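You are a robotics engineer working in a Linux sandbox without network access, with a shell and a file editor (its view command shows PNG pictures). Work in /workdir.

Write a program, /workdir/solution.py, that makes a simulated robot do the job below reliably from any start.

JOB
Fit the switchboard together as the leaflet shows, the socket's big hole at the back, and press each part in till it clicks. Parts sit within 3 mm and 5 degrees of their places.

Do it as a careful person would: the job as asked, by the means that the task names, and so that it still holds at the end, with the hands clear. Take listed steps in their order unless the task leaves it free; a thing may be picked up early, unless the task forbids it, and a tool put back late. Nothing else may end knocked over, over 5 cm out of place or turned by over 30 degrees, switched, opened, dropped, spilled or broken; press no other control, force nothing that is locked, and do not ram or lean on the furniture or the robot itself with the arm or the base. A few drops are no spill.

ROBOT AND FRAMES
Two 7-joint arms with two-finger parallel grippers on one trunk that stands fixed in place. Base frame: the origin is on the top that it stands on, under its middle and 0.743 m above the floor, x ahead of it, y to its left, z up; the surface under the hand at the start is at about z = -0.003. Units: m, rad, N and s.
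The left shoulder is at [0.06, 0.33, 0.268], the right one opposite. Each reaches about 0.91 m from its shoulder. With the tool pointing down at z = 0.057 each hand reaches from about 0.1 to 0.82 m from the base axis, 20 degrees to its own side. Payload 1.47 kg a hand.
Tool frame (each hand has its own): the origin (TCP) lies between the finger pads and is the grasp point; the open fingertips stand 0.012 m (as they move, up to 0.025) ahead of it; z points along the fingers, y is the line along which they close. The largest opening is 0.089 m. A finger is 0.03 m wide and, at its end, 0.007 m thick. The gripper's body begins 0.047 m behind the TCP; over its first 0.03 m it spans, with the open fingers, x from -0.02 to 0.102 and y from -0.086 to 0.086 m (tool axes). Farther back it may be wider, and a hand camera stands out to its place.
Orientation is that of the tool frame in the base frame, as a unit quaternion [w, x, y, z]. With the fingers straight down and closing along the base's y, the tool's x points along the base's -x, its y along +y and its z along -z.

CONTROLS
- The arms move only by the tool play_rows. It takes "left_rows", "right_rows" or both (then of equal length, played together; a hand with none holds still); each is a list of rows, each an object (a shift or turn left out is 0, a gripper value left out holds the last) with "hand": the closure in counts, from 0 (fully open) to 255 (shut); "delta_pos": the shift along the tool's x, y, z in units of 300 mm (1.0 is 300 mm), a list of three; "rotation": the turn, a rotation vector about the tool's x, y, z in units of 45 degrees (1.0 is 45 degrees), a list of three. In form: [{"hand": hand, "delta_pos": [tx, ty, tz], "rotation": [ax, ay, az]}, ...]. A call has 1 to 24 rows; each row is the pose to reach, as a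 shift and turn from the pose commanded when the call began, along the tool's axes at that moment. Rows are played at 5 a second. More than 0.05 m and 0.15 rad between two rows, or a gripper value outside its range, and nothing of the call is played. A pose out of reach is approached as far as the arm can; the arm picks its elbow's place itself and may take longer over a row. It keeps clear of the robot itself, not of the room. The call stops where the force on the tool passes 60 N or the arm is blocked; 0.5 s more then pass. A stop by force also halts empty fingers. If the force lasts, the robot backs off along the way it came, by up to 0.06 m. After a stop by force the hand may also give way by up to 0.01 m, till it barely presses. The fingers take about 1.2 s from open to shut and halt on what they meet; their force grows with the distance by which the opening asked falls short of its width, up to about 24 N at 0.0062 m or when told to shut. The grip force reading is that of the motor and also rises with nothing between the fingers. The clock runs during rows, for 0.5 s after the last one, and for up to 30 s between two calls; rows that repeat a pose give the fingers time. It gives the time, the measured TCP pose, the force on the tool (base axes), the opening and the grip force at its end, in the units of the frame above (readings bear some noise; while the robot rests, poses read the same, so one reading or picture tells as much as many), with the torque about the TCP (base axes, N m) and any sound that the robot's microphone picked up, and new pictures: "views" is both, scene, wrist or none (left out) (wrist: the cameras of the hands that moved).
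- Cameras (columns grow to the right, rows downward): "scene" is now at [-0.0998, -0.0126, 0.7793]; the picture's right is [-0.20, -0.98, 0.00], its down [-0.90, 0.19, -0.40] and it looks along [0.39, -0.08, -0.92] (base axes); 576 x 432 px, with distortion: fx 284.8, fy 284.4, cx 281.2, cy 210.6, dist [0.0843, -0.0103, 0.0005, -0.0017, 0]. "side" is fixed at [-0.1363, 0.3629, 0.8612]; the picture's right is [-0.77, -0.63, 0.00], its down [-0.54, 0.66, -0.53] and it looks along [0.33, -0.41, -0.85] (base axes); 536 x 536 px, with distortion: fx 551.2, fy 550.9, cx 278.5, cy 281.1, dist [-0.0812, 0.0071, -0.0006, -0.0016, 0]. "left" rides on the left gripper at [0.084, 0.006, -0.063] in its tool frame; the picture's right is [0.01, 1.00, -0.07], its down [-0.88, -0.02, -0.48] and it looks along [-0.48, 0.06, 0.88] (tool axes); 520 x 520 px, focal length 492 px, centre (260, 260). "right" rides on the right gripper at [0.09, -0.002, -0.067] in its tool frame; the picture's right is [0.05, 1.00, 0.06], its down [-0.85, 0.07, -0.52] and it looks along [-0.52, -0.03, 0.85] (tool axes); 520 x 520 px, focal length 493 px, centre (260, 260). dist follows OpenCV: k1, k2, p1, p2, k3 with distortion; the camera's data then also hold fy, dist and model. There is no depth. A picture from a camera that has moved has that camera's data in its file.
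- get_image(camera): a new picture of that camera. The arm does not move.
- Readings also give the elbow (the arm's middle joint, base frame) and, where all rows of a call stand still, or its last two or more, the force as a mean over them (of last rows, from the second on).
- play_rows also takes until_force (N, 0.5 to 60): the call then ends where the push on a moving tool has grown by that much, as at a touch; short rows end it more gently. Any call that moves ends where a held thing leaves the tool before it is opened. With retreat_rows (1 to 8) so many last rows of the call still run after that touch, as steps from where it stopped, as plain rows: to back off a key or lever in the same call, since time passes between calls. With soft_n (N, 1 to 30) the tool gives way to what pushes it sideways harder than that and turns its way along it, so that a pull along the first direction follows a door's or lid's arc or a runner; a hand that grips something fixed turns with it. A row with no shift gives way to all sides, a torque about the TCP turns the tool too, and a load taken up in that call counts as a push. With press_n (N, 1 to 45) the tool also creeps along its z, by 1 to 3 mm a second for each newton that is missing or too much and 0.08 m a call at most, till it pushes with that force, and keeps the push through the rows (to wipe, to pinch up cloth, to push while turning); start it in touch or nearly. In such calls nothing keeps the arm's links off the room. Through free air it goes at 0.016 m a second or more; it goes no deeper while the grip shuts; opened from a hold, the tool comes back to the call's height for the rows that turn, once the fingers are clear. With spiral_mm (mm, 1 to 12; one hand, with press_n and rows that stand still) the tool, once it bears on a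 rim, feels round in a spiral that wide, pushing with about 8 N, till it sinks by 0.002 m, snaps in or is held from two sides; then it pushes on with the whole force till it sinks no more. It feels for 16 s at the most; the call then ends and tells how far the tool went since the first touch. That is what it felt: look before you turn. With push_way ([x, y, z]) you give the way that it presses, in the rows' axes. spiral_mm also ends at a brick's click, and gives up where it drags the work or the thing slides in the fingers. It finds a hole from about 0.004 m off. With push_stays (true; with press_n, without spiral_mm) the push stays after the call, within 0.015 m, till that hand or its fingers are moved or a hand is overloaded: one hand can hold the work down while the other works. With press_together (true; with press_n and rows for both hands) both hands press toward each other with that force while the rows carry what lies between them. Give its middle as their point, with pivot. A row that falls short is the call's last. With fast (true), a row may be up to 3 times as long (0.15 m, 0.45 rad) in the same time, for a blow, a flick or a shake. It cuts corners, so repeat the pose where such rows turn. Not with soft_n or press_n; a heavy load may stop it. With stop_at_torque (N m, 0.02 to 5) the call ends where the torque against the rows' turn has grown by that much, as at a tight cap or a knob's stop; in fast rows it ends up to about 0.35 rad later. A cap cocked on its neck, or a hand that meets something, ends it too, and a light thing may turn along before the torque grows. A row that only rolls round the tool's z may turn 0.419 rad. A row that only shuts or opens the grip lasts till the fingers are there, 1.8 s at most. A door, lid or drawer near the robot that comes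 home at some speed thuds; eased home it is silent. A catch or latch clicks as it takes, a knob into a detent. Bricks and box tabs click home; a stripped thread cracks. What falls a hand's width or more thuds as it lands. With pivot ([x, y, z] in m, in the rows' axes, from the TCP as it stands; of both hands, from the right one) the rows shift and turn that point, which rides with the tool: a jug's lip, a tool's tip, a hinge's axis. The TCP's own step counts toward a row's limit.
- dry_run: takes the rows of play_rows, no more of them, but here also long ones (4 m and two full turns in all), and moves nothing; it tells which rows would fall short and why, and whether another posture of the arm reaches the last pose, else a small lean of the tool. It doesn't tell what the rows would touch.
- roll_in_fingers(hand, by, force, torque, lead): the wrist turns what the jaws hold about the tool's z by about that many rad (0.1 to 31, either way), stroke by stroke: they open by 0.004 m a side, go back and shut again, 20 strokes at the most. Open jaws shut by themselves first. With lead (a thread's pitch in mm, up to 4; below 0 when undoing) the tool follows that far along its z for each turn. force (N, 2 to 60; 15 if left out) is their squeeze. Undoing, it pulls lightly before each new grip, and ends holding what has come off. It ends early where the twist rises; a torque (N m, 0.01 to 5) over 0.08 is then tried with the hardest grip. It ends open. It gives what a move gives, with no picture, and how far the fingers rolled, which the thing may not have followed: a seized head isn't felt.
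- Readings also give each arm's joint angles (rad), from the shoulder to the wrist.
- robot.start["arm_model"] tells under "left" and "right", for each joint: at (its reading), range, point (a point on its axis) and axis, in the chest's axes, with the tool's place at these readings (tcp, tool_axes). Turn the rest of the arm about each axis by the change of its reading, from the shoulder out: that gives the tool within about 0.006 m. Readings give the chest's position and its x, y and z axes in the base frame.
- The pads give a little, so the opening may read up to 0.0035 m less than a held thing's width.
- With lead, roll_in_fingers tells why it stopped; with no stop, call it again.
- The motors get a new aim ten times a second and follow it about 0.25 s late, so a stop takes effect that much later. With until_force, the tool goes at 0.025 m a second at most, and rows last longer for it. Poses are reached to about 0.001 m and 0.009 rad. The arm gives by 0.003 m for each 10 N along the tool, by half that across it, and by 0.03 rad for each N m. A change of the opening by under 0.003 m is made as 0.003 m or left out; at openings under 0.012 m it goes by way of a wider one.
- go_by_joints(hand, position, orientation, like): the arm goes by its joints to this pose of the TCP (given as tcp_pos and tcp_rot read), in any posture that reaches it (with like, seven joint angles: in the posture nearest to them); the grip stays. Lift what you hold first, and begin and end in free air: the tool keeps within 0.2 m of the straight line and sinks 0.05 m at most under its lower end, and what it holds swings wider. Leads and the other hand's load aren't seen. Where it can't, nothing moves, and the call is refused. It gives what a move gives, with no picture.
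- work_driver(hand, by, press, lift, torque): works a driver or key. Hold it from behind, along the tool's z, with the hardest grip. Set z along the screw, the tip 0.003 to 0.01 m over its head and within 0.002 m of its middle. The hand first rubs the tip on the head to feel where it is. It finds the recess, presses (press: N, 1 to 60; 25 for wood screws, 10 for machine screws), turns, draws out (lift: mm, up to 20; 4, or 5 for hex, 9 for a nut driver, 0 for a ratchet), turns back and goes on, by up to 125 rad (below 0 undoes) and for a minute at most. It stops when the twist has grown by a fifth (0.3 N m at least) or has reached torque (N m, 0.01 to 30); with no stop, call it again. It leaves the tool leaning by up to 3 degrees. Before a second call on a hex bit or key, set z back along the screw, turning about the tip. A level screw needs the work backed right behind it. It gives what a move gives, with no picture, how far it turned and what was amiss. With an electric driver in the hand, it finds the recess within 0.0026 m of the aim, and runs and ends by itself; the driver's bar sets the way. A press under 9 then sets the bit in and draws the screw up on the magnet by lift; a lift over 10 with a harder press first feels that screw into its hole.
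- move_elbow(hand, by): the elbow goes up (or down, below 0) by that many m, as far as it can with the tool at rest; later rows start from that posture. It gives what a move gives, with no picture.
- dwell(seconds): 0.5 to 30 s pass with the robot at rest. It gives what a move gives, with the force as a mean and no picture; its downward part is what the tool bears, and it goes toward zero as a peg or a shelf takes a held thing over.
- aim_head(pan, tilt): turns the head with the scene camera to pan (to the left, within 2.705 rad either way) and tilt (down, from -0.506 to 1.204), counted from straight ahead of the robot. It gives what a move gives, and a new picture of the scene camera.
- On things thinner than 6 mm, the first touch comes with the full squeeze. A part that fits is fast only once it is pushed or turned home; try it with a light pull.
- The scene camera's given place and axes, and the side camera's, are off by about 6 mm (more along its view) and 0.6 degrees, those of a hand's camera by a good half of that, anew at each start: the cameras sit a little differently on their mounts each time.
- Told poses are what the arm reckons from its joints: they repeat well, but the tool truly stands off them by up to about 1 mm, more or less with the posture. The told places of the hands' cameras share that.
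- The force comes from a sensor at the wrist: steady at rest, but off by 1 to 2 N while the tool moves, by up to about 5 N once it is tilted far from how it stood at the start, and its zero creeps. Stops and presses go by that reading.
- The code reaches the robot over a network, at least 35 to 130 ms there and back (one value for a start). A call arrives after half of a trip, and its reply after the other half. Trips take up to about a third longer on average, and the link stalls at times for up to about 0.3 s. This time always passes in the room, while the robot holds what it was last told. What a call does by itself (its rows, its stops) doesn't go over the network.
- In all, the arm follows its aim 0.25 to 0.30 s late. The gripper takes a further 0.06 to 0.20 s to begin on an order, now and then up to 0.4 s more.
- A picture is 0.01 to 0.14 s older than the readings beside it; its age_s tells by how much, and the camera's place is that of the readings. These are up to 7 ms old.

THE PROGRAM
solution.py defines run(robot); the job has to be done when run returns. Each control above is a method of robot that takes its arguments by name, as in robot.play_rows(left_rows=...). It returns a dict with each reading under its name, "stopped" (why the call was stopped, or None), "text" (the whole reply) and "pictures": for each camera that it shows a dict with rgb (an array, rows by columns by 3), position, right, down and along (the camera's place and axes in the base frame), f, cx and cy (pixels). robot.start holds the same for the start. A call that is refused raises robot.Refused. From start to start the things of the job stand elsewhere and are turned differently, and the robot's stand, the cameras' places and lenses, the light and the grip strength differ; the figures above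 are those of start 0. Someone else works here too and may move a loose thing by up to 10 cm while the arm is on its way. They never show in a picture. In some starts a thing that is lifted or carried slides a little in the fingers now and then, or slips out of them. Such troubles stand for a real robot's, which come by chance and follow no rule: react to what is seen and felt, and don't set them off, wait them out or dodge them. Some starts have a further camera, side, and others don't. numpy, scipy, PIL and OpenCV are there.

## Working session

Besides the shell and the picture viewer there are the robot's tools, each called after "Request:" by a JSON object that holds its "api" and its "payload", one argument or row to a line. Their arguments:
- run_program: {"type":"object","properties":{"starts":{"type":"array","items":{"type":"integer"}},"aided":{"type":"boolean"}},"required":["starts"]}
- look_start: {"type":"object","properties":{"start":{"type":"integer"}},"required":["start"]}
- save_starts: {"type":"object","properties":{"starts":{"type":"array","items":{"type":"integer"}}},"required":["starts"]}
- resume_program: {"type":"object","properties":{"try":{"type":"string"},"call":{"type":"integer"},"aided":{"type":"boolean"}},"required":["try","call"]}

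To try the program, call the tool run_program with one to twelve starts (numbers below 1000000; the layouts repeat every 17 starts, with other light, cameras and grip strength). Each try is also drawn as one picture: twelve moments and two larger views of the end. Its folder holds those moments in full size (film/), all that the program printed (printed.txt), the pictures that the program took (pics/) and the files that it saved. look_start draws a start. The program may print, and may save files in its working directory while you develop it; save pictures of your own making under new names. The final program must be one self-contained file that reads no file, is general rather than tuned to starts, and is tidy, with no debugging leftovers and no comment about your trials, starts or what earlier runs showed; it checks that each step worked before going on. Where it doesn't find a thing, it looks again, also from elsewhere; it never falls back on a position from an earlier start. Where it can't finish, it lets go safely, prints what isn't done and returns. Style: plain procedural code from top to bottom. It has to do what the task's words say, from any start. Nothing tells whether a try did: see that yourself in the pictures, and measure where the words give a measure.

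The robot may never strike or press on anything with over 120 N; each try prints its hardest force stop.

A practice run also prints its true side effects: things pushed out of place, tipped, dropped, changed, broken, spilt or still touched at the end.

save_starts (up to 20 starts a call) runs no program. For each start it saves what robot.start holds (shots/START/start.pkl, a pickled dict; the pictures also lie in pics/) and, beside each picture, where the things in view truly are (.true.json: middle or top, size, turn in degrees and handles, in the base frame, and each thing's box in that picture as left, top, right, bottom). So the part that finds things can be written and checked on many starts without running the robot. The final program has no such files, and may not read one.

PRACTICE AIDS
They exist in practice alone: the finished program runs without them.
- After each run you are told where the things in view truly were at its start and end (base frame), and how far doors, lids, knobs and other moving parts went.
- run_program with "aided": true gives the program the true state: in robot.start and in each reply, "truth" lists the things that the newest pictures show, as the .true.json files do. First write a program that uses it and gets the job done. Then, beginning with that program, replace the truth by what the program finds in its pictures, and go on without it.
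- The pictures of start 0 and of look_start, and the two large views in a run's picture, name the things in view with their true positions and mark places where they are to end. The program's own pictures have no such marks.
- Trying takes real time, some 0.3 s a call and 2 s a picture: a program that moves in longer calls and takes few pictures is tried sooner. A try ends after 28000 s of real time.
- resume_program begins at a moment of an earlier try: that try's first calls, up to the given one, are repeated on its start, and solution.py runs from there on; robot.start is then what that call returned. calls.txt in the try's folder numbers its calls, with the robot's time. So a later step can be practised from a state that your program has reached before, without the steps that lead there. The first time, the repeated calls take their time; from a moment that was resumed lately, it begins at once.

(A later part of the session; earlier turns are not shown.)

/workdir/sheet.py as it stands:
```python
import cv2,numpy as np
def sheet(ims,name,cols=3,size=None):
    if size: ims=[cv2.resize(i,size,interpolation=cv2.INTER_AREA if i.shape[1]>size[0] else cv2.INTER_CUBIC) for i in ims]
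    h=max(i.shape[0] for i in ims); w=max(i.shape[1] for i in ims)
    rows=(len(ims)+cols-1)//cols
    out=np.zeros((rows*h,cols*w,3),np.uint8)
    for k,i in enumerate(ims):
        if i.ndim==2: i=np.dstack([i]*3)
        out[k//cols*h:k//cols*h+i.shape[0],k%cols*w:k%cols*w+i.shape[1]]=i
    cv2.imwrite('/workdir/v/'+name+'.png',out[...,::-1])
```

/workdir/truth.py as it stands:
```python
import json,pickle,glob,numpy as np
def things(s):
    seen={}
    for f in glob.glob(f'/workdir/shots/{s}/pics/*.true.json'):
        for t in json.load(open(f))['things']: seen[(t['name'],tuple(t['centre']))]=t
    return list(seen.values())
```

```bash
cd /workdir && cat src/i_room.py src/j_survey.py src/k_plan.py; cat dbg.py
```

```text
# ---------------------------------------------------------------- mapping what stands about

def find_walls(views):
    """Lines along which a dark crease parts the table from a plain surface, as (normal, offset)."""
    ground = ground_points(ROOM_CELL).reshape(-1, 3)
    votes, looks = np.zeros((2, len(ground)))
    for view in views:
        light = cv2.GaussianBlur(view["tint"][..., 0], (0, 0), 1.2)
        crease = cv2.morphologyEx(light, cv2.MORPH_BLACKHAT, np.ones((15, 15)))
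        vote = ramp(crease, 0.07, 0.15) * (share_of(view["bare"], 15) > 0.25) - 0.7 * (view["bare"] & (crease < 0.05))
        pixels, seen = sight(view, ground)
        votes += seen * lookup(np.where(share_of(light < -0.65, 21) > 0.25, -0.12, vote), pixels)
        looks += seen
    ground, votes, walls = ground[:, :2], votes / np.maximum(looks, 1), []
    normals = [np.array([np.cos(angle), np.sin(angle)]) for angle in np.radians(np.arange(360))]
    while len(walls) < 4:
        lines = np.array([np.bincount((ground @ normal / 0.02).clip(0, 60).astype(int), votes, 61)[8:60]
                          for normal in normals])
        if lines.max() < 27:
            break
        direction, distance = np.unravel_index(lines.argmax(), lines.shape)
        walls.append((normals[direction], 0.02 * (distance + 8)))
        votes[ground @ walls[-1][0] > walls[-1][1] - 0.03] = 0
    return walls


def find_leaflet(views):
    """The wedge near the board that covers the most printed paper and the least bare table in the pictures."""
    random, rays = world["random"], []
    for view in views:
        light, camera = view["tint"][..., 0], camera_pose(view)
        printed = (share_of(np.abs(cv2.Laplacian(light, -1)) > 0.08, 41) > 0.03) & (share_of(light > -0.1, 41) > 0.4)
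        worth = np.where(view["bare"], -2, np.where(printed & (view["tint"][..., 1] > 0.1), 1, -0.1)) * (view["robot"] > 8)
        pixels = random.random((1500, 2)) * light.shape[::-1]
        ends = carry(camera, 2 * np.c_[pixels, np.ones(1500)] @ np.linalg.inv(view["lens"]).T)
        rays.append(np.c_[ends, np.tile(camera[:3, 3], (1500, 1)), lookup(worth, pixels)])
    rays = random.permutation(np.vstack(rays))

    def wedge(x, y, yaw, scale):
        return {"kind": "leaflet", "pose": frame([x, y, world["table"]], yaw * Z), "scale": scale}

    def merit(guess, count):
        some = rays[:count]
        return (some[:, 6] * covered([wedge(*guess)], some[:, :3], some[:, 3:6])).mean() - 0.1 * (guess[3] - 1) ** 2

    offsets = random.uniform(-0.5, 0.5, (3000, 2))
    starts = [np.r_[foot_of(world["board"])[:2] + offset, heading(offset) + random.normal(-np.pi / 2, 0.6), 1]
              for offset in offsets]
    best = max(starts, key=lambda guess: merit(guess, 1500))
    for width in np.geomspace(1, 0.04, 30):
        trials = [best] + list(best + width * random.normal(0, [0.04, 0.04, 0.2, 0.06], (24, 4)))
        best = max(trials, key=lambda guess: merit(guess, int(2000 / width)))
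    return wedge(*best) if merit(best, None) > 0.005 else None


def map_room(views):
    """Note down to what height the pictures show each place to be free, the parts and the leaflet aside,
    and how far each point of the room is from what may stand there."""
    ground, levels, heights = ground_points(ROOM_CELL), np.arange(ROOM_CELLS[2]) * ROOM_CELL, world["heights"]
    from_feet = box_gaps(np.insert(ground.reshape(-1, 1, 3), 3, 0, axis=2), STAND_BOXES[1:]).reshape(heights.shape)
    heights[(from_feet < 0.03) | (np.hypot(ground[..., 0] / 1.3, ground[..., 1]) < 0.09)] = 0
    for view in views:
        image = view["bare"].astype(np.uint8)
        for part in others_than([]) + [world["leaflet"]] * bool(world["leaflet"]):
            if project(view, corners_of(part))[1].min() > 0.02:
                paint_hull(image, view, corners_of(part), 1, 5)
        image = cv2.morphologyEx(image, cv2.MORPH_CLOSE, np.ones((7, 7))) & (view["robot"] > 8)
        image = ndimage.binary_erosion(image, iterations=2 if view["camera"] in HANDS else 3)
        for level in levels:
            taken = heights > level
            pixels, seen = sight(view, ground[taken] + level * Z)
            heights[taken] = np.where(seen & lookup(image, pixels), level, heights[taken])
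    free = levels >= ndimage.grey_opening(heights, (2, 2))[..., None]
    world["room"] = (ndimage.distance_transform_edt(free) - 0.8) * ROOM_CELL


# ---------------------------------------------------------------- looking about

COMPASS = np.arange(12) * np.pi / 6
LOOK_LEANS = (0.5, 0.15, 0.85, -0.2)

# How far a part may be off: along and about three axes, and in size.
ON_TABLE = [0.004, 0.004, 0.0003, 0, 0, 0.05, 0]
IN_HAND = [0.003, 0.0004, 0.003, 0.01, 0.1, 0.01, 0]
IN_SEAT = [0.001, 0.001, 0.006, 0.03, 0.08, 0.01, 0]


def take_view(hand):
    call("dwell", seconds=0.5)
    return view_of(hand, call("get_image", camera=hand)["pictures"][hand])


def overview():
    """The head's pictures of the whole table, with the arms out of the way."""
    for hand in HANDS:
        park(hand)
    return [view_of("scene", call("aim_head", pan=pan, tilt=1.1)["pictures"]["scene"]) for pan in (-1.2, 1.2, 0)]


def in_plain_sight(target, eye):
    """Whether the line of sight passes clear of the robot's stand and the leaflet."""
    line = np.c_[np.linspace(target, eye, 30), np.linspace(0.02, 0, 30)][None, 2:]
    fixed = np.vstack([MAST_BALLS] + [arm_balls(hand, PARKED)[0][0] for hand in HANDS])
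    return (min(ball_gaps(line, fixed), box_gaps(line, STAND_BOXES[:1])) > 0
            and not (world["leaflet"] and covered([world["leaflet"]], line[0, :1, :3], eye)[0]))


def look(target, distance, leans=LOOK_LEANS, hands=HANDS, yaws=COMPASS):
    """A hand camera's picture of a point, from that far if there is room; None if it can't be had."""
    for farther, lean in itertools.product((0, 0.07, 0.16, 0.25), leans):
        options = []
        for hand, yaw in itertools.product(hands, yaws):
            camera = tool_down((0, 0, 0), yaw, lean) @ world["mount"][hand]
            eye = target - (distance + farther) * camera[:3, 2]
            if in_plain_sight(target, eye):
                options.append((hand, [tool_down(eye - camera[:3, 3], yaw, lean)]))
        chosen = approach(options, FULL_GAP)
        if chosen:
            return take_view(chosen[0])
    return None


def missing():
    return [part for part in world["parts"] if part["pose"] is None]


def forget(part):
    if part["pose"] is not None:
        part.update(last=foot_of(part), pose=None)


def track(view, parts, doubt, axes=np.eye(3), others=(), enough=0.55):
    """Follow parts in a new picture; tells whether they are about where they were thought to be."""
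    seen, match, others = parts, 0, others_than(parts) + list(others)
    for _ in range(4):
        again, better = fit([view], seen, doubt, others, axes, 4)
        if better < match + 0.01:
            break
        seen, match = again, better
    if match > enough:
        for part, copy in zip(parts, seen):
            part["pose"] = copy["pose"]
    return match > enough


def follow_board(view, held=()):
    """Follow the board with all that it bears; tells whether it has stayed about where it was."""
    before = world["board"]["pose"]
    return track(view, assembly(), ON_TABLE, np.eye(3), held, 0.5) and apart(before, world["board"]["pose"])[0] < 0.007


def lose_moved(view, parts):
    """Forget the places of the parts that the picture ought to show and doesn't, and tell which they are."""
    gone = [part for part in parts if sight(view, corners_of(part))[1].all() and not track(view, [part], ON_TABLE)]
    for part in gone:
        forget(part)
    return gone


def adopt(wanted, sightings):
    """Share out the best sightings among the wanted parts, no two in one place."""
    for part in wanted:
        part["pose"] = None
    for _, seen in sorted(sightings, key=lambda one: -one[0]):
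        takers = [part for part in wanted if part["pose"] is None and part["kind"] == seen["kind"]]
        if takers and box_gaps(np.r_[part_box(seen)[0][:3, 3], 0.006][None, None], part_boxes()) > 0:
            takers[0]["pose"] = seen["pose"]


def promise_of(ground, hints):
    """How likely a missing part is to lie at each point of the table."""
    places = [(0.01, 0.3 * X)] + [(0.03, foot_of(part)) for part in others_than([])]
    for part in missing():
        places += hints.get(part["kind"], []) + ([(1, part["last"])] if "last" in part else [])
    spans = np.linalg.norm(ground[:, :, None] - [place for _, place in places], axis=3)
    promise = ((np.exp(-spans / 0.04) + 0.1 * np.exp(-spans / 0.15)) * [weight for weight, _ in places]).max(2)
    if world["board"]["pose"] is not None:
        promise *= np.exp(-(np.linalg.norm(ground - foot_of(world["board"]), axis=2) / 0.35) ** 2)
    for normal, offset in world["walls"]:
        promise[ground[..., :2] @ normal > offset] = 0
    return promise


def search(hints, distance, looks):
    """Look the table over, the likeliest places first, till no part is missing."""
    ground, wanted, sightings = ground_points(0.02), missing(), []
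    unseen = np.ones(ground.shape[:2])
    for _ in range(looks):
        if not missing():
            break
        worth = unseen * ndimage.gaussian_filter(unseen * promise_of(ground, hints), 4)
        cell = np.unravel_index(worth.argmax(), worth.shape)
        view = look(ground[cell], distance, LOOK_LEANS if unseen[cell] == 1 else world["random"].permutation(LOOK_LEANS))
        unseen[np.linalg.norm(ground - ground[cell], axis=2) < 0.05] *= 0.3
        if view:
            unseen[ndimage.binary_erosion(sight(view, ground)[1], iterations=2)] *= 0.05
            world["views"].append(view)
            wanted += lose_moved(view, others_than(wanted + assembly()))
            for kind in dict.fromkeys(part["kind"] for part in wanted):
                sightings += detect(view, kind)
                sizes = [seen["scale"] for _, seen in sightings if seen["kind"] == "board"]
                if sizes:
                    world["scale"], world["size doubt"] = sizes[0], 0.01
            adopt(wanted, sightings)
    return not missing()


def hints_in(views):
    """For each missing kind, the places where the head's pictures show something like it, each with a weight."""
    return {kind: [(score ** 4, foot_of({"kind": kind, "pose": pose}))
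                   for tilt in RESTS[kind][:2] for score, pose in guesses(views, kind, tilt, 3)]
            for kind in dict.fromkeys(part["kind"] for part in missing())}


def find_missing():
    """Look for the parts whose places are in doubt, first where they were last and then everywhere."""
    before = len(world["views"])
    found = search({}, 0.3, 2 + len(missing())) or search(hints_in(overview()), 0.4, 10)
    map_room(world["views"][before:])
    return found


def best_fit(view, parts, moves):
    """The best fit of the board with what it bears, begun from each of these moves in its own frame."""
    pose = parts[0]["pose"]
    starts = ([dict(part, pose=pose @ move @ inverse(pose) @ part["pose"]) for part in parts] for move in moves)
    return max((fit([view], start, np.multiply(ON_TABLE, 2), tries=1) for start in starts), key=lambda one: one[1])


def find_board():
    """Make sure of the board's place, also if it has been moved, and give the picture that shows it, or None."""
    bay_by_bay = [frame(k * PITCH * MM * X) for k in range(-2, 3)] * 3
    for view in filter(None, (look(foot_of(world["board"]), distance) for distance in (0.3, 0.4, 0.55))):
        seen, match = best_fit(view, assembly(), bay_by_bay)
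        if match < 0.65:
            jumps = [frame([x, y, 0], yaw * Z) for x, y, yaw in world["random"].normal(0, [0.05, 0.05, 0.3], (400, 3))]
            seen, match = best_fit(view, best_fit(view, assembly(), bay_by_bay + jumps)[0], bay_by_bay)
        if match > 0.5:
            for part, copy in zip(assembly(), seen):
                part["pose"] = copy["pose"]
            follow_board(view)
            return view
    return None


def look_in_seat(view, part):
    """Note the part as standing in its seat if the picture shows it there, and else as missing."""
    starts = [dict(part, pose=seat_of(part) @ frame(height * MM * Z, yaw * Z))
              for height in (1, 7, 13) for yaw in (0, np.pi)]
    fits = (fit([view], [start], np.multiply(IN_SEAT, 1.5), assembly(), world["board"]["pose"][:3, :3]) for start in starts)
    (seen,), match = max(fits, key=lambda one: one[1])
    forget(part)
    stuff, pixels = SHAPES[part["kind"]]["solids"][0]["stuff"], cap_pixels(view, seen)
    if match > 0.62 and len(pixels) and lookup(likeness(view, stuff), pixels).mean() > 0.35:
        part["pose"] = seen["pose"]


def true_up():
    """Calibrate on close pictures of the parts, from several sides with each hand."""
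    views = list(world["views"])
    for hand in sorted(HANDS, key=lambda hand: -np.abs(posture_now(hand) - PARKED).max()):
        for yaws, leans in zip(np.split(COMPASS, 3), [(0, 0.25, 0.6), (0.9, 0.6, 0.1), (0, 0.25, 0.6)]):
            looks = (look(part_box(part)[0][:3, 3], 0.22, leans, [hand], yaws) for part in world["parts"])
            views += itertools.islice(filter(None, looks), 1)
    calibrate(views)


def survey():
    """Find the parts and what stands round them; tells whether all were found."""
    world["board"] = {"kind": "board", "pose": None}
    world["parts"] = [world["board"]] + [{"kind": kind, "pose": None, "seat": seat} for kind, seat in STEPS]
    for hand in HANDS:
        withdraw(hand, shifted(tool_pose(hand), max(0.38 - tool_pose(hand)[2, 3], 0) * Z))
    scenes = overview()
    world["walls"] = find_walls(scenes)
    if not search(hints_in(scenes), 0.45, 20):
        return False
    calibrate(world["views"])
    leaflet = find_leaflet(scenes + world["views"])
    if leaflet:
        world["views"] += filter(None, [look((foot_of(leaflet) + foot_of(world["board"])) / 2, 0.55)])
        world["leaflet"] = find_leaflet(scenes + world["views"])
    map_room(scenes + world["views"])
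    true_up()
    return True


# ---------------------------------------------------------------- choosing grips

LEAN_STEP = np.radians(82.75 / 6)
LEAN_LIMITS = (-0.52, 1.0)
HOVER = 0.05
TIPPING = -1.93 * Y  # a module that is let go at this tilt falls onto its side

# The ways to pinch a part: the turn of the closing line from its y, then in mm its width there and
# the bounds for the fingertips' corners: across, lowest and highest.
NARROW_PINCHES = [(0, 40, 9, 12, 30), (np.pi / 2, 22.7, 17.5, 12, 30)]
PINCHES = {"socket": [(0, 40, 20.5, 14, 28), (np.pi / 2, 46.4, 17.5, 14, 28)],
           "switch": NARROW_PINCHES, "pilot light": NARROW_PINCHES, "dimmer": NARROW_PINCHES,
           "cover": [(0, 56, 90, 1.8, 7.2)], "knob": [(0, 18, 30, 2, 13)]}


def grips_for(kind):
    """Tool poses in the part's frame, from all round each closing line, with a roomy and a tight opening."""
    grips, scale = [], world["scale"]
    angles = [0] if kind == "cover" else np.arange(14) * LEAN_STEP
    shifts = [0, 0.035] if kind == "cover" else [0]
    for (turn, *sizes), side, angle, shift in itertools.product(PINCHES[kind], (0, np.pi), angles, shifts):
        width, across, lowest, highest = np.array(sizes) * MM * scale
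        sine, cosine = abs(np.sin(angle)), np.cos(angle)
        tip = [shift + max(FINGER_HALF_WIDTH * abs(cosine) - across, -0.02 * sine), 0,
               lowest + FINGER_HALF_WIDTH * sine if cosine > -0.4 else highest - FINGER_HALF_WIDTH * sine]
        plane = frame(turn=(turn + side) * Z)
        for hand, yaw, (play, cost) in itertools.product(HANDS, (0, np.pi), ((0.02, 0), (0.009, 1))):
            tips = plane @ frame(tip, angle * Y) @ tool_down((0, 0, 0), yaw)
            grips.append({"hand": hand, "tool": tips @ frame(-tip_reach(width) * Z), "width": width,
                          "opening": width + play, "toward": plane[:3, 0],
                          "corners": carry(tips, [FINGER_HALF_WIDTH * X, -FINGER_HALF_WIDTH * X]),
                          "cost": cost + 30 * shift + 0.5 * (cosine < -0.4)})
    return grips


def lean_cost(part, pose, grip, seated):
    """How awkward a grip is on the part in this pose, obstacles aside."""
    tool = pose @ grip["tool"]
    lean = np.arctan2(tool[2, 0], -tool[2, 2])
    if abs(tool[2, 1]) > 0.1 or not LEAN_LIMITS[0] < lean < LEAN_LIMITS[1]:
        return np.inf
    if carry(pose, grip["corners"])[:, 2].min() < world["table"] + MM:
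        return np.inf
    if seated and PINCHES[part["kind"]] is NARROW_PINCHES:
        if pose[:3, :3] @ grip["toward"] @ world["board"]["pose"][:3, 0] < 0.5:
            return np.inf
    return 1 + grip["cost"] + (1.5 if seated else 0.4) * lean ** 2


def working_poses(tool, upright=True):
    """The pose from which the tool comes, straight above or partly back along the fingers, and the pose itself."""
    return [shifted(tool, HOVER * (Z if upright else 0.5 * (Z - tool[:3, 2]))), tool]


def free_spots(part, seat):
    """Roomy places on the table for setting a part down, each with its cost."""
    grid = np.array(list(itertools.product(np.arange(0.05, 0.6, 0.02), np.arange(-0.8, 0.8, 0.02), [0.02], [0])))
    grid[:, 2] += world["table"]
    from_parts = box_gaps(grid[:, None], part_boxes([part]))
    from_rest = np.minimum(room_gaps(grid[:, None]), box_gaps(grid[:, None], STAND_BOXES) - 0.04)
    detour = sum(np.linalg.norm(grid[:, :2] - pose[:2, 3], axis=1) for pose in (part["pose"], seat))
    costs = np.where((from_parts > 0.05) & (from_rest > 0.06),
                     detour + 8 * (0.14 - from_rest).clip(0, None) + 10 * (0.08 - from_parts).clip(0, None), np.inf)
    spots = []
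    while len(spots) < 7 and costs.min() < np.inf:
        spots.append((grid[costs.argmin(), :2], costs.min()))
        costs[np.linalg.norm(grid[:, :2] - spots[-1][0], axis=1) < 0.09] = np.inf
    return spots


def next_move(part, seat):
    """The first move of the best chain of pick-ups and set-downs that ends at the seat, or None.

    Places and grips are the nodes of a graph; an edge is weighed exactly once a best chain uses it."""
    kind, grips = part["kind"], grips_for(part["kind"])
    tilts = [(tilt, 0) for tilt in RESTS[kind]] + [(TIPPING, 2)] * (kind in CAPS)
    starts = [(pose, 0) for pose in alike(kind, part["pose"])]
    stages = [(resting(kind, spot, yaw, tilt), cost / 2 + extra)
              for spot, cost in free_spots(part, seat) for yaw in COMPASS for tilt, extra in tilts]
    goals = [(pose, 0) for pose in alike(kind, seat)]
    if is_toppled_socket(part):
        goals = [(pose, cost) for pose, cost in stages if pose[2, 2] > 0.9]
    places, ends = starts + goals + stages, range(len(starts), len(starts + goals))
    seated = [apart(pose, seat)[0] < 0.03 for pose, _ in places]
    known = np.array([[cost + lean_cost(part, pose, grip, seated[p]) for grip in grips]
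                      for p, (pose, cost) in enumerate(places)])
    costs, postures = known + 0.6, {}
    while goals:
        rows, columns = np.nonzero(costs < np.inf)
        graph = csr_matrix((costs[rows, columns], (rows, columns + len(places))), (sum(costs.shape),) * 2)
        lengths, before, _ = dijkstra(graph, False, ends, True, min_only=True)
        chain = [lengths[:len(starts)].argmin()]
        if lengths[chain[0]] == np.inf:
            break
        while chain[-1] not in ends:
            chain.append(before[chain[-1]])
        edges = [(min(pair), max(pair) - len(places)) for pair in zip(chain, chain[1:])]
        fresh = [edge for edge in edges if edge not in postures]
        if not fresh:
            return {"grip": grips[edges[0][1]], "from": places[chain[0]][0], "to": places[chain[2]][0],
                    "seats": seated[chain[2]], "posture": postures[edges[0]], "moves": len(chain) // 2}
        p, g = min(fresh)
        cost, postures[p, g] = reach(grips[g]["hand"], working_poses(places[p][0] @ grips[g]["tool"], seated[p]),
                                     grips[g]["opening"], [part] + assembly() * int(seated[p]))
        costs[p, g] = known[p, g] + cost
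    return None


def assembly():
    return [world["board"]] + [part for part in world["parts"] if part.get("fitted")]


def seat_of(part):
    return world["board"]["pose"] @ frame(part["seat"] * MM * world["scale"])




# ======== debugging wrappers (development only)
import pickle, time, traceback, os
np.set_printoptions(precision=4, suppress=True, linewidth=200)
DBG = dict(n=0, depth=0, pics=0, log=[], f=None, calls=0)
def L(*a):
    if DBG['f'] is None: DBG['f'] = open('log.txt', 'w')
    print('[%d %.0f]' % (DBG['calls'], world['now'].get('time', 0)) + '  ' * DBG['depth'], *a, file=DBG['f'], flush=True)
def _short(x):
    if isinstance(x, dict):
        if 'kind' in x: return x['kind']
        if 'grip' in x and 'moves' in x:
            ln = lambda T: round(np.degrees(np.arctan2((T @ x['grip']['tool'])[2, 0], -(T @ x['grip']['tool'])[2, 2])))
            return 'move(%s n%d w%.0f lean %d/%d to %s)' % (x['grip']['hand'], x['moves'], x['grip']['width'] * 1000, ln(x['from']), ln(x['to']), x['to'][:2, 3].round(3))
        if 'camera' in x: return 'view%d' % x.get('n', -1)
        return '{}'
    if isinstance(x, np.ndarray): return str(x[:3, 3].round(4)) if x.shape == (4, 4) else str(x.round(3)) if x.size < 8 else 'arr'
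    if isinstance(x, (list, tuple)): return '[%d]' % len(x)
    if isinstance(x, float): return '%.4f' % x
    return str(x)
def _wrap(name, enter=True, only_false=False):
    f = globals().get(name)
    if f is None: return
    def g(*a, **k):
        text = name + '(' + ', '.join(map(_short, a)) + ')'
        if enter: L(text); DBG['depth'] += 1
        try: r = f(*a, **k)
        finally: DBG['depth'] -= enter
        if not only_false or r is None or (not isinstance(r, np.ndarray) and not r): L((name if enter else text), '->', _short(r))
        return r
    globals()[name] = g
_call = call
def call(control, **a):
    DBG['calls'] += 1
    try: r = _call(control, **a)
    except world['robot'].Refused as e:
        L('REFUSED', control, str(e)[:200]); raise
    h = a.get('hand') or ('left' if 'left_rows' in a else 'right')
    if r.get('stopped') or r.get('heard') or 'press_n' in a:
        L('!', control, {k: v for k, v in a.items() if k in ('press_n', 'until_force', 'spiral_mm')}, (r.get('stopped') or '')[:150 if 'spiral_mm' in a else 50], r.get('heard', ''), r[h + '_tcp_pos'], r[h + '_ft_force'], r[h + '_finger_gap'], (r['stopped'] or '')[50:130] if a.get('until_force', 0) > 20 else '')
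    if 'out of reach' in r.get('text', ''): L('SHORT', r['text'][r['text'].index('out of reach'):][48:130].split('\n')[0])
    if r.get('truth'): DBG['truth'] = r['truth']
    return r
_view_of = view_of
def view_of(c, p):
    v = _view_of(c, p); v['n'] = len(DBG['log'])
    q = dict(p, rgb=cv2.imencode('.png', p['rgb'])[1])
    DBG['log'].append((c, q, {k: x for k, x in world['now'].items() if k not in ('pictures', 'text')},
                       pickle.dumps({k: world.get(k) for k in ('table', 'scale', 'parts', 'board', 'fix', 'held', 'walls', 'leaflet', 'mount', 'size doubt')})))
    return v
_fit = fit
def fit(*a, **k):
    DBG['fit'] = r = _fit(*a, **k); return r
_track = track
def track(view, parts, doubt, *a, **k):
    before = parts[0]['pose'].copy()
    r = _track(view, parts, doubt, *a, **k); seen, m = DBG['fit']
    axes = a[0] if a else np.eye(3)
    L('track v%d' % view['n'], parts[0]['kind'], len(parts), 'm%.2f' % m, 'mm', ((seen[0]['pose'][:3, 3] - before[:3, 3]) @ axes * 1000).round(1), 'deg', np.degrees(turn_of(seen[0]['pose'] @ inverse(before)) @ axes).round(1), '' if r else 'FAIL')
    DBG.setdefault('tracks', []).append((view['n'], [dict(kind=p['kind'], pose=p['pose']) for p in seen], m))
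    return r
_calibrate = calibrate
def calibrate(views):
    _calibrate(views); L('calibrate', len(views), 'table %.4f scale %.4f' % (world['table'], world['scale']), *[(world['fix'][h][:3, 3] * 1000).round(1) for h in HANDS])
_adopt = adopt
def adopt(w, s):
    _adopt(w, s); L('adopt', *['%s:%s' % (p['kind'][:3], None if p['pose'] is None else '%s/%.2f/%d' % (foot_of(p)[:2].round(3), max(m for m, q in s if q['pose'] is p['pose']), np.degrees(np.arccos(p['pose'][2, 2].clip(-1, 1))))) for p in w])
_survey = survey
def survey():
    r = _survey()
    if r: call('aim_head', pan=float(heading(foot_of(world['board']) + 0.1 * X)), tilt=1.1)
    return r
for _n in ('survey', 'search', 'true_up', 'fit_part', 'pick_up', 'set_down', 'insert', 'press_home', 'drag', 'find_board', 'look_in_seat'): _wrap(_n)
for _n in ('look', 'next_move', 'lower', 'height_in_seat', 'push_in'): _wrap(_n, False)
for _n in ('travel', 'withdraw', 'carry_over', 'is_right_way_round', 'follow_board', 'work_at'): _wrap(_n, False, True)
_run = run
def run(robot):
    t = time.time()
    try: _run(robot)
    except Exception: L(traceback.format_exc()); print("CRASH", traceback.format_exc()[-100:])
    L('real %.0f cpu %.0f' % (time.time() - t, time.process_time()))
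    pickle.dump(dict(log=DBG['log'], tracks=DBG.get('tracks'), heights=world['heights']), open('log.pkl', 'wb'))
```

```bash
cd /workdir && cat t20.py an.sh lg.sh exp7.py ed.py; python t20.py 017 | cut -c1-220 | head -70
```

```text
import re,glob,sys
for d in sorted(glob.glob('runs/%s_start*'%sys.argv[1]),key=lambda d:int(d.split('start')[1])):
    out=[]; mode=None; note=''
    for l in open(d+'/log.txt'):
        if 'calibrate' in l: sc=re.search(r'scale ([\d.]+)',l)[1]
        if 'fit_part(' in l: out.append('|'+l.split('fit_part(')[1][:2])
        if 'insert(' in l or 'press_home(' in l: mode=1
        if 'insert ->' in l or 'press_home ->' in l: mode=None
        if not mode: continue
        if '! ' in l and 'until_force' in l:
            note=('*' if 'snap' in l else '')+(''.join('!'+x for x in re.findall(r'limit at (\d+)',l)))
        m=re.search(r'lower\(\w+, \[.*?\](?:, (\d+))?.*-> (-?[\d.]+)',l)
        if m:
            f=int(m[1] or 5); h=float(m[2])*1000-(0.4*f if f>=25 else 0); out.append('%d:%.1f%s'%(f,h,note)); note=''
        m=re.search(r'height_in_seat.*-> (-?[\d.]+)',l)
        if m and float(m[1])>0.001: out.append('v%.1f'%(float(m[1])*1000))
    s=" ".join(out); a=s.find("|sw"); b=s.index("|co") if "|co" in s else len(s); print(d.split("start")[1],sc[:4],s[a:b] if len(sys.argv)<3 else s[:a]+s[b:])
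#!/bin/bash
# an.sh NNN : anomalies per try
for d in runs/$1_start*; do echo "== $d $(tail -1 $d/log.txt) refused $(grep -c REFUSED $d/log.txt)"; grep "insert -> F\|press_home -> F\|pick_up -> F\|set_down -> F\|drag(\|SHORT\|held thing\|its limit\|Traceback\|follow_board\|work_at\|blocked\|thud" $d/log.txt | sed 's/  */ /g; s/play_rows//; s/stopped in row//; s/until_force/uf/; s/(.*-> False/ F/; s/-> False/F/' | cut -c1-${2:-60} | head -${3:-14} | tr '\n' ';'; echo; done
#!/bin/bash
# lg.sh run first_call last_call
awk -v a=$2 -v b=$3 '{n=substr($1,2)+0} n>=a && n<=b' runs/$1/log.txt | grep -v "search\|fit_part ->\|look(.*view\|pick_up(\|-> True" | sed 's/stopped in row \([0-9]*\) ([a-z]* hand):/r\1/; s/play_rows //; s/the force on the to*/F/; s/  */ /g; s/until_force/uf/' | cut -c1-${4:-150}


import pickle
def run(robot):
    class R: start=pickle.load(open('/workdir/shots/15/start.pkl','rb'))
    begin(R); world['robot']=robot; world['now']=dict(robot.start)
    D=pickle.load(open('/workdir/runs/017_start15/log.pkl','rb')); world.update(pickle.loads(D['log'][51][3])); world['now']=dict(D['log'][51][2]); world['heights']=D['heights']; map_room([])
    call('dwell',seconds=.5)
    for h in HANDS: world['aim'][h]=tool_pose(h)
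    part=world['parts'][-1]; spot=free_spots(part,seat_of(part))[0][0]
    c=part_box(part)[0][:3,3]
    pose=lambda yaw,lean,up: tool_down(c+up*Z,yaw,lean)@frame(-0.025*Z)
    h,P=approach([(h,[pose(y,-.4,.05),pose(y,-.4,.001),pose(y,.1,.03),pose(y,.55,.03),pose(y,1.0,.03),pose(y,1.0,.008)]) for h in HANDS for y in COMPASS],0.04,[part])
    lower(h,P[1]); set_gap(h,0.005); rel=inverse(tool_pose(h))@part['pose']
    for p in P[2:5]: slide(h,p)
    lower(h,P[5]); set_gap(h,0.04); part['pose']=tool_pose(h)@rel; withdraw(h,shifted(P[5],.07*Z))
    a=heading(part['pose'][:3,2]); c=part_box(part)[0][:3,3]; out=[]
    for yaw,lean,d in ((a,0.5,.3),(a,-.2,.17),(a+np.pi,-.2,.17),(a+np.pi,0.15,.17)):
        v=look(c,d,[lean],HANDS,[yaw])
        if v: out.append((v['shades'],project(v,c)[0]))
    pickle.dump(out,open('k.pkl','wb'))
import re,glob
def _file(key):
    F=[f for f in sorted(glob.glob('/workdir/src/*.py')) if key in open(f).read()]; assert len(F)==1,(key,F); return F[0]
def sub(a,b):
    f=_file(a); s=open(f).read(); assert s.count(a)==1,(a,s.count(a)); open(f,'w').write(s.replace(a,b))
def put(name,text):
    "replace the top-level function"
    f=_file('\ndef '+name+'('); s=open(f).read(); a=s.index('\ndef '+name+'(')+1; b=s.index('\n\n\n',a)+3
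    open(f,'w').write(s[:a]+(text.strip('\n')+'\n\n\n' if text.strip() else '')+s[b:])
0 1.04 |sw 5:14.5 20:8.9 v8.9 10:7.5 25:6.2 38:0.3*!60 |sw 5:14.6 20:8.1 v8.2 10:7.9 25:6.4 38:0.4* v1.3 |pi 5:11.0 20:5.6 v8.6 10:7.5 25:6.5 38:-1.5* |di 5:14.9 20:9.0 v9.0 10:7.3 25:6.4 38:0.3* 
1 1.01 |sw 5:14.8 20:7.6 v7.5 10:5.5 25:4.9 38:-0.8*!68 v2.7 10:-0.2 25:-1.3 38:-0.8 50:-1.7 |sw 5:13.2 20:4.7 v6.4 10:5.4 25:4.7 38:-1.7* |pi 5:14.8 20:8.7 v7.7 10:5.9 25:4.9 38:-1.6* |di 5:11.5 20:4.5 v7.5 10:5.4 25:4.
2 0.98 |sw 5:4.7 v4.7 10:3.6 25:-1.4* |sw 5:7.3 v7.1 10:4.0 25:-1.6* |pi 5:6.7 v5.3 10:4.3 25:-1.2* |di 5:7.1 v6.3 10:3.9 25:-1.2* 
3 1.00 |sw 5:13.9 20:7.6 v9.1 10:6.7 25:5.9 38:3.5* |sw 5:14.7 20:6.2 v7.2 10:6.4 25:5.3 38:0.2*!88 v1.4 |pi 5:16.5 5:13.7 20:8.0
6 1.01 |sw 5:9.3 v11.5 10:2.0 25:-1.2* |sw 5:7.5 v8.5 10:1.7 25:-1.3* |pi 5:7.5 v7.6 10:2.1 25:-1.3* |di 5:11.6 20:4.2 v7.5 10:3.9 25:-1.0* 
7 1.05 |sw 5:8.3 v9.3 10:5.2 25:-0.6* v1.6 |sw 5:7.8 v9.0 10:4.4 25:-0.5* |pi 5:8.8 v7.9 10:2.7 25:0.6* |di 5:8.4 v8.3 10:3.2 25:0.1* 
8 1.01 |sw v26.0 v23.9 5:10.3 20:8.5 v9.4 10:7.2 25:1.3* |sw 5:10.7 20:8.6 v8.5 10:6.8 25:1.4* v1.2 |pi 5:9.9 20:8.5 v7.5 10:7.5 25:2.3* |di 5:11.2 20:8.4 v8.5 10:7.7 25:1.9* 
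9 1.06 |sw 5:15.2 20:7.6 v7.7 10:6.7 25:6.0 38:-0.8* |sw 5:15.0 20:8.3 v8.3 10:7.3 25:5.9 38:-0.7* |pi 5:15.0 20:8.5 v7.7 10:7.6 25:6.5 38:6.4 50:-0.7* |di 5:15.4 20:8.2 v8.4 10:7.1 25:6.5 38:-0.3* 
10 0.98 |sw 5:11.5 20:7.3 v7.9 10:5.4 25:-1.6* v1.7 |sw 5:10.8 20:6.9 v7.6 10:5.7 25:-0.9* v1.6 |pi 5:12.3 20:7.5 v6.7 10:5.6 25:3.4 38:-0.9* |di 5:11.1 20:7.1 v6.7 10:6.3 25:0.9* 
13 0.92 |sw 5:6.3 v5.7 10:4.3 25:0.0* |sw v22.2 5:9.5 20:5.9 v7.2 10:4.4 25:-0.7* |pi 5:6.3 v5.4 10:4.4 25:-0.7* |di 5:11.9 20:11.1 v7.8 10:3.6 25:-0.2* 
15 0.95 |sw 5:13.3 20:7.3 v7.3 10:6.1 25:5.0 38:0.2* |sw 5:10.7 20:8.5 v8.2 10:5.6 25:0.4* |pi 5:10.7 20:9.1 v8.4 10:5.4 25:0.4* |di 5:13.3 20:8.1 v7.6 10:6.3 25:4.7 38:0.4* 
16 0.96 |sw 5:14.6 20:8.1 v8.2 10:2.7 25:-0.9* v1.4 |sw 5:7.1 v8.0 10:2.4 25:-0.5* |pi 5:7.6 v5.9 10:3.5 25:-0.5* |di 5:7.1 v7.3 10:3.4 25:-0.4* 
```

```bash
cd /workdir && ls runs | tr '\n' ' '; grep -h -i "hardest" runs/017_*/*.txt | head -20; ls runs/017_start0; cat dev.py
```

```text
002_start0 003_start0 005_start0 006_start13 007_start1 007_start10 007_start12 007_start16 007_start2 007_start3 007_start4 007_start5 007_start6 007_start7 007_start8 007_start9 008_start15 009_start15 010_start15 010_start4 011_start0 011_start1 011_start15 011_start2 011_start3 011_start5 011_start6 011_start9 012_start0 012_start1 012_start15 012_start2 012_start3 012_start5 012_start7 012_start8 013_start15 014_start15 015_start1 016_start5 017_start0 017_start1 017_start10 017_start13 017_start15 017_start16 017_start2 017_start3 017_start6 017_start7 017_start8 017_start9 018_start15 019_start15 calls.txt
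film
film.png
log.pkl
log.txt
pics
printed.txt
solution.py
import pickle,json,glob,time,sys
exec(''.join(open(f).read() for f in sorted(glob.glob('/workdir/src/*.py'))))
from sheet import sheet
from truth import things
np.set_printoptions(precision=4,suppress=True,linewidth=170)
def loadpic(f):
    d=json.load(open(f[:-4]+'.json')); d['rgb']=cv2.imread(f)[...,::-1].copy(); return d
exec(open('/workdir/exp_truth.py').read())
class Fake: pass
def load_run(run):
    s=int(run.split('start')[1]); r=Fake(); r.start=pickle.load(open(f'/workdir/shots/{s}/start.pkl','rb')); begin(r)
    V=[]
    for l in pickle.load(open(f'/workdir/runs/{run}/log.pkl','rb')):
        world['now']=l[2]; v=view_of(l[0],l[1]); v['rgb']=l[1]['rgb']; v['log_']=l; V.append(v)
    return s,V
RUNS=['007_start%d'%k for k in (1,2,3,4,5,6,7,8,9,10,12,16)]+['006_start13']
def crop(v,parts,text='',size=200,others=(),pad=12):
    e=edges_in(v,parts,list(others),2); uv=project(v,e[0] if e else corners_of(parts[0]))[0]; w=np.ptp(uv,axis=0).max()+2*pad; lo=(uv.min(0)+uv.max(0))/2-w/2; z=size/w
    I=cv2.warpAffine(np.uint8((v['shades']*170).clip(0,255)),np.array([[z,0,-lo[0]*z],[0,z,-lo[1]*z]]),(size,size),flags=cv2.INTER_CUBIC)
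    for a in (uv-lo)*z: I[int(a[1]+.5),int(a[0]+.5)]=(255,255,0)
    cv2.putText(I,text,(2,12),0,.42,(0,255,0),1); return I
class Log:
    def __init__(s,run):
        run=glob.glob(f'/workdir/runs/*{run}')[-1]; s.d=pickle.load(open(run+'/log.pkl','rb'))
        r=Fake(); r.start=pickle.load(open('/workdir/shots/0/start.pkl','rb')); begin(r)
    def view(s,n):
        c,p,now,w=s.d['log'][n]; world.update(pickle.loads(w)); world['now']=now
        p=dict(p,rgb=cv2.imdecode(p['rgb'],1)); v=view_of(c,p); v['rgb']=p['rgb']; return v
    def room(s):
        world['heights']=s.d['heights']; map_room([])
    def show(s,n,marks=True):
        v=s.view(n); I=np.uint8((v['rgb']*(170/np.percentile(v['rgb'],85))).clip(0,255)); T=[t for t in s.d['tracks'] or [] if t[0]==n]
        for k,(_,P,m) in enumerate(T if marks else []):
            e=edges_in(v,P,[p for t in T if t[1][0]['kind']!=P[0]['kind'] for p in t[1]],2)
            if e:
                for a in project(v,e[0])[0]: cv2.circle(I,(int(a[0]+.5),int(a[1]+.5)),1,[(255,255,0),(0,255,0),(255,0,255)][k%3],-1)
        cv2.putText(I,str(n),(4,20),0,.7,(255,255,0),2); return I
def why(part,top=5):
    out=[]
    for pose in alike(part['kind'],part['pose']):
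        for g in grips_for(part['kind']):
            if lean_cost(part,pose,g,False)==np.inf: continue
            T=pose@g['tool']; h=g['hand']; gap=g['opening']; rows=[]
            for P in working_poses(T):
                bulk,fing=(placed(P[None],b) for b in hand_balls(h,gap)); whole=np.concatenate([bulk,fing],1); Q=postures_for(h,P)
                rows.append([box_gaps(bulk,part_boxes([part]))[0]-.004,box_gaps(fing,part_boxes([part]))[0],box_gaps(whole,STAND_BOXES)[0]-.005,ball_gaps(whole,MAST_BALLS)[0]-.005,room_gaps(whole)[0]-.005,arm_clearance(h,Q,gap,PARKED).max() if len(Q) else -1])
            rows=np.array(rows); out.append((rows.min(),h,round(g['width']*1000),round(np.degrees(np.arctan2(T[2,0],-T[2,2]))),round(np.degrees(heading(T[:,0]))),(rows*1000).round().clip(-99,99).astype(int).tolist()))
    for o in sorted(out,key=lambda o:-o[0])[:top]: print('   ',*o[1:])
```

```bash
cd /workdir && grep -h "until_force': \(38\|50\)" runs/017_start{0,1,3,9,15}/log.txt | sed 's/  */ /g; s/play_rows//; s/until_force/uf/' | cut -c1-260 | head -30; cat runs/017_start3/printed.txt | tail -5 | cut -c1-400
```

```text
[76 166] !  {'uf': 38} snap [0.1873, -0.1458, 0.0641] [-3.1, 8.7, 43.5] 0.0328 
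[138 276] !  {'uf': 38} stopped in row 16 (right hand): the force on the t snap [0.1835, -0.0978, 0.0681] [-1.2, -0.5, 2.2] 0.016 ool passed its limit at 60 N (the readings are from after the stop); the command
[173 340] !  {'uf': 38} stopped in row 22 (right hand): the force on the t snap [0.1844, -0.0703, 0.0679] [-1.2, -2.0, 5.2] 0.0115 ool changed by as much as was asked; the commanded pose now lies on the row's li
[207 405] !  {'uf': 38} snap [0.1842, -0.0422, 0.0656] [-3.2, -7.2, 33.9] 0.0221 
[267 508] !  {'uf': 38} stopped in row 22 (right hand): the force on the t snap [0.1817, -0.0189, 0.0658] [0.5, -1.0, 5.1] 0.0157 ool changed by as much as was asked; the commanded pose now lies on the row's li
[110 236] !  {'uf': 38} snap [0.2928, -0.1632, 0.0619] [-6.6, -5.7, 35.2] 0.0177 
[163 330] !  {'uf': 38} stopped in row 18 (right hand): the force on the t snap [0.3074, -0.2046, 0.0639] [-0.9, 0.1, 0.3] 0.0155 ool passed its limit at 68 N (the readings are from after the stop); the command
[172 348] !  {'uf': 38} stopped in row 15 (right hand): the force on the t [0.3136, -0.2009, 0.0639] [0.9, 0.7, 1.7] 0.0109 ool changed by as much as was asked; the commanded pose now lies on the row's li
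[208 418] !  {'uf': 38} snap [0.3214, -0.2247, 0.0632] [-4.8, -1.6, 32.3] 0.018 
[261 509] !  {'uf': 38} snap [0.3256, -0.2497, 0.0625] [-7.9, -1.0, 36.7] 0.018 
[296 571] !  {'uf': 38} stopped in row 18 (right hand): the force on the t snap [0.3312, -0.2738, 0.062] [-0.8, -0.8, 1.5] 0.0161 ool passed its limit at 62 N (the readings are from after the stop); the command
[398 741] !  {'uf': 38} snap [0.3324, -0.2738, 0.0766] [-2.4, 6.7, 31.7] 0.0 
[87 184] !  {'uf': 38} snap [0.1344, 0.2013, 0.063] [-1.3, -19.3, 47.4] 0.0148 
[166 326] !  {'uf': 38} stopped in row 21 (right hand): the force on the t snap [0.1333, 0.1572, 0.0686] [0.2, 0.2, 0.2] 0.0165 ool changed by as much as was asked; the commanded pose now lies on the row's li
[209 413] !  {'uf': 38} stopped in row 19 (right hand): the force on the t snap [0.1334, 0.1342, 0.065] [-0.4, -0.4, 1.7] 0.0157 ool passed its limit at 88 N (the readings are from after the stop); the command
[88 194] !  {'uf': 38} stopped in row 17 (right hand): the force on the t [0.4083, -0.3847, 0.0648] [-0.8, 1.1, 4.4] 0.016 ool changed by as much as was asked; the commanded pose now lies on the row's li
[89 199] !  {'uf': 50} stopped in row 22 (right hand): the force on the t snap [0.4082, -0.3848, 0.0635] [-1.8, -0.4, 5.6] 0.0115 ool changed by as much as was asked; the commanded pose now lies on the row's li
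[144 300] !  {'uf': 38} snap [0.4039, -0.3399, 0.065] [-8.6, 3.4, 34.8] 0.0144 
[207 408] !  {'uf': 38} snap [0.3986, -0.3156, 0.0651] [-8.7, -0.3, 35.5] 0.0134 
[282 540] !  {'uf': 38} stopped in row 18 (right hand): the force on the t [0.3941, -0.2908, 0.0713] [1.0, 0.6, 5.0] 0.0122 ool changed by as much as was asked; the commanded pose now lies on the row's li
[283 545] !  {'uf': 50} snap [0.3954, -0.2903, 0.0642] [-12.5, -0.9, 50.0] 0.0144 
[325 612] !  {'uf': 38} snap [0.3926, -0.2649, 0.0632] [-9.3, -3.2, 35.9] 0.0154 
[399 737] !  {'uf': 38} stopped in row 5 (right hand): the held thing left snap [0.4012, -0.3333, 0.0611] [-4.9, 0.1, 11.7] 0.0451 the tool; the commanded pose is now the measured one
[70 154] !  {'uf': 38} stopped in row 17 (right hand): the force on the t snap [0.2531, -0.0515, 0.0615] [-1.7, -2.4, 3.7] 0.0161 ool changed by as much as was asked; the commanded pose now lies on the row's li
[105 216] !  {'uf': 38} stopped in row 21 (right hand): the force on the t snap [0.2906, -0.0667, 0.0629] [-0.2, 1.3, 2.6] 0.0248 ool changed by as much as was asked; the commanded pose now lies on the row's li
[254 461] !  {'uf': 38} snap [0.3528, -0.0931, 0.0611] [-7.8, -3.1, 33.7] 0.0161 
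Not fitted: pilot light, dimmer, cover, knob
```

```bash
cd /workdir && python t20.py 017 x | cut -c1-260; grep -h "insert(\|track\|lower" runs/017_start9/log.txt | tail -42 | head -30 | sed 's/  */ /g' | cut -c1-120
```

```text
0 1.04 |so 5:6.5 v1.6 10:1.9 25:1.4 38:-1.7* |co 5:0.7 10:1.8 25:0.1* |kn 5:1.0 10:1.2 25:0.0*
1 1.01 |so 5:4.7 10:0.1 25:0.2 38:-1.2* |co 5:8.9 5:9.6 5:9.8 5:1.0 v1.2 10:0.3 25:-1.5* |kn 5:1.2 10:1.0 25:0.4 38:-0.6*
2 0.98 |so 5:5.3 v1.8 10:0.1 25:-1.3* |co 5:0.9 v1.1 10:0.6 25:-0.9 38:-2.9* |kn 5:0.7 10:0.2 25:-1.0*
3 1.00 |so 5:5.8 v1.8 10:1.4 25:1.1 38:0.1* 
6 1.01 |so 5:5.9 v2.0 10:1.3 25:0.0* |co 5:0.6 10:0.8 25:-0.7* |kn 5:5.8 5:5.4 5:6.4 5:0.2 10:0.7 25:-0.6*
7 1.05 |so 5:5.9 v1.7 10:0.7 25:-0.6* |co 5:1.5 10:1.0 25:-0.8* |kn 5:0.8 10:0.7 25:-0.8*
8 1.01 |so 5:5.1 v1.2 10:2.9 25:1.8* |co 5:10.3 5:10.6 5:9.1 5:10.2 5:9.3 5:10.2 5:10.3 5:9.6 5:9.7 5:9.9 5:10.2 5:10.6 5:9.9 5:10.9 5:1.1 v1.1 10:1.4* |kn 5:0.4 10:3.0 25:2.9 38:2.9 50:1.7*
9 1.06 |so 5:6.6 v1.5 10:1.5 25:1.5 38:1.4 50:0.1* |co 5:9.4 5:10.0 5:9.5 5:9.7 5:1.2 v1.1 10:1.5 25:-2.1 38:1.1* |kn 5:0.7 10:1.2 25:0.1*
10 0.98 |so 5:6.1 v1.5 10:0.8 25:-0.3* |co 5:1.4 v1.3 10:2.0 25:1.5 38:1.3* |kn 5:0.8 10:1.7 25:0.4*
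13 0.92 |so 5:6.1 v1.1 10:1.3 25:0.2* |co 5:0.7 10:1.0 25:-0.5* |kn 5:5.2 5:-0.0 10:1.2 25:-0.4*
15 0.95 |so 5:6.4 v1.3 10:2.1 25:2.0 38:1.0* |co 5:0.7 v1.1 10:2.0 25:1.2* |kn 5:0.4 10:1.9 25:0.7*
16 0.96 |so 5:6.5 v1.4 10:0.9 25:-0.3* |co 5:9.4 5:9.7 5:8.8 5:9.6 5:1.0 10:1.0 25:-0.7* |kn 5:0.3 10:1.2 25:-0.5*
[337 626] track v54 cover 1 m0.71 mm [ 0.2 -0.2 -0. ] deg [ 0. 0. -0.1] 
[339 631] lower(right, [ 0.4979 -0.2965 0.0162]) -> -0.0005
[341 634] insert(right, [ 0.3981 -0.3329 0.0278])
[345 640] track v55 cover 1 m0.85 mm [-0.9 0.2 0.3] deg [0.1 0.1 0.1] 
[345 640] track v55 board 6 m0.75 mm [-0.2 -0.6 -0. ] deg [ 0. 0. -0.1] 
[347 646] lower(right, [ 0.3985 -0.3341 0.0507]) -> 0.0094
[350 648] track v56 cover 1 m0.83 mm [ 0.2 -0.1 0.1] deg [ 0. -0.3 -0. ] 
[350 648] track v56 board 6 m0.76 mm [-0. -0. -0.2] deg [ 0. 0. -0.] 
[352 654] lower(right, [ 0.3984 -0.3342 0.0506]) -> 0.0100
[355 656] track v57 cover 1 m0.85 mm [ 0.4 -0.1 -0. ] deg [-0.2 -0.4 -0. ] 
[355 656] track v57 board 6 m0.75 mm [ 0.2 0.2 -0.1] deg [0. 0. 0.] 
[357 662] lower(right, [ 0.3981 -0.3319 0.0505]) -> 0.0095
[360 664] track v58 cover 1 m0.84 mm [ 0.5 -0.4 -0.1] deg [-0. 0.2 -0. ] 
[360 664] track v58 board 6 m0.76 mm [-0. -0.2 0. ] deg [ 0. 0. -0.] 
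[362 669] lower(right, [ 0.398 -0.3347 0.0504]) -> 0.0097
[371 682] track v59 board 6 m0.87 mm [0. 0. 0.1] deg [0. 0. 0.] 
[374 689] track v60 knob 1 m0.93 mm [ 0.2 0.1 -0. ] deg [ 0. 0. -0.] 
[378 698] track v61 cover 1 m0.70 mm [ 0.2 -0.1 -0. ] deg [ 0. 0. -0.] 
[380 703] lower(right, [ 0.3103 -0.4569 0.0162]) -> 0.0002
[382 706] insert(right, [ 0.3974 -0.3338 0.0278])
[386 712] track v62 cover 1 m0.85 mm [ 0.1 0. -0.1] deg [-0.3 0. 0.1] 
[386 712] track v62 board 6 m0.77 mm [ 0.4 0.1 -0.1] deg [ 0. 0. -0.1] 
[388 719] lower(right, [ 0.398 -0.3337 0.0508]) -> 0.0012
[394 725] track v63 board 6 m0.86 mm [-0. 0. 0.] deg [ 0. 0. -0.1] 
[394 725] track v63 cover 1 m0.89 mm [-0.1 0.2 -0.1] deg [-0.1 0.4 -0.1] 
[397 732] lower(right, [ 0.3978 -0.3337 0.06 ], 10, 0.0020) -> 0.0015
[398 735] lower(right, [ 0.3978 -0.3337 0.05 ], 25, 0.0010) -> 0.0079
[399 737] lower(right, [ 0.3978 -0.3337 0.0448], 38, 0.0010) -> 0.0163
[403 741] track v64 board 6 m0.84 mm [ 0.2 -0. -0. ] deg [0. 0. 0.] 
[403 741] track v64 cover 1 m0.88 mm [ 0.2 0.1 -1.2] deg [ 0.2 -0. 0. ] 
```

```bash
cd /workdir && for r in 017_start6 017_start16 017_start8 017_start7; do echo == $r; grep -A9 "drag(" runs/$r/log.txt | grep "drag(\|press_n\|adopt\|look(" | sed 's/  */ /g; s/play_rows//' | cut -c1-150 | head -16; done; cat show.py
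```

```text
== 017_start6
[81 171] drag(switch)
[86 187] !  {'press_n': 3} [0.3687, 0.1183, 0.0363] [-0.4, -0.2, 0.0] 0.016 
[91 193] look([ 0.4 0.07 -0.008], 0.3000, [4]) -> view18
[91 193] adopt swi:[0.403 0.097]/0.83/82
[91 193] drag(switch)
[96 209] !  {'press_n': 3} [0.3639, 0.1195, 0.0369] [-0.1, 0.4, 1.7] 0.0163 
[101 216] look([ 0.4 0.09 -0.008], 0.3000, [4]) -> view19
[101 216] adopt swi:[0.389 0.101]/0.82/82
== 017_start16
[157 312] drag(switch)
[162 328] !  {'press_n': 3} [0.1277, -0.1003, 0.041] [-0.8, -0.8, -0.3] 0.016 
[167 336] look([ 0.1 -0.07 -0.009], 0.3000, [4]) -> view28
[167 336] adopt swi:[ 0.093 -0.094]/0.86/82
== 017_start8
== 017_start7
from dev import *
l=Log(sys.argv[1]); N=[int(a) for a in sys.argv[2:]]
ims=[cv2.resize(l.show(abs(n),n>0),(520,520)) for n in N]
if len(N)>6: ims=[cv2.resize(i,(380,380),interpolation=cv2.INTER_AREA) for i in ims]
sheet(ims,'a',min(len(N),3 if len(N)<7 else 4))
```

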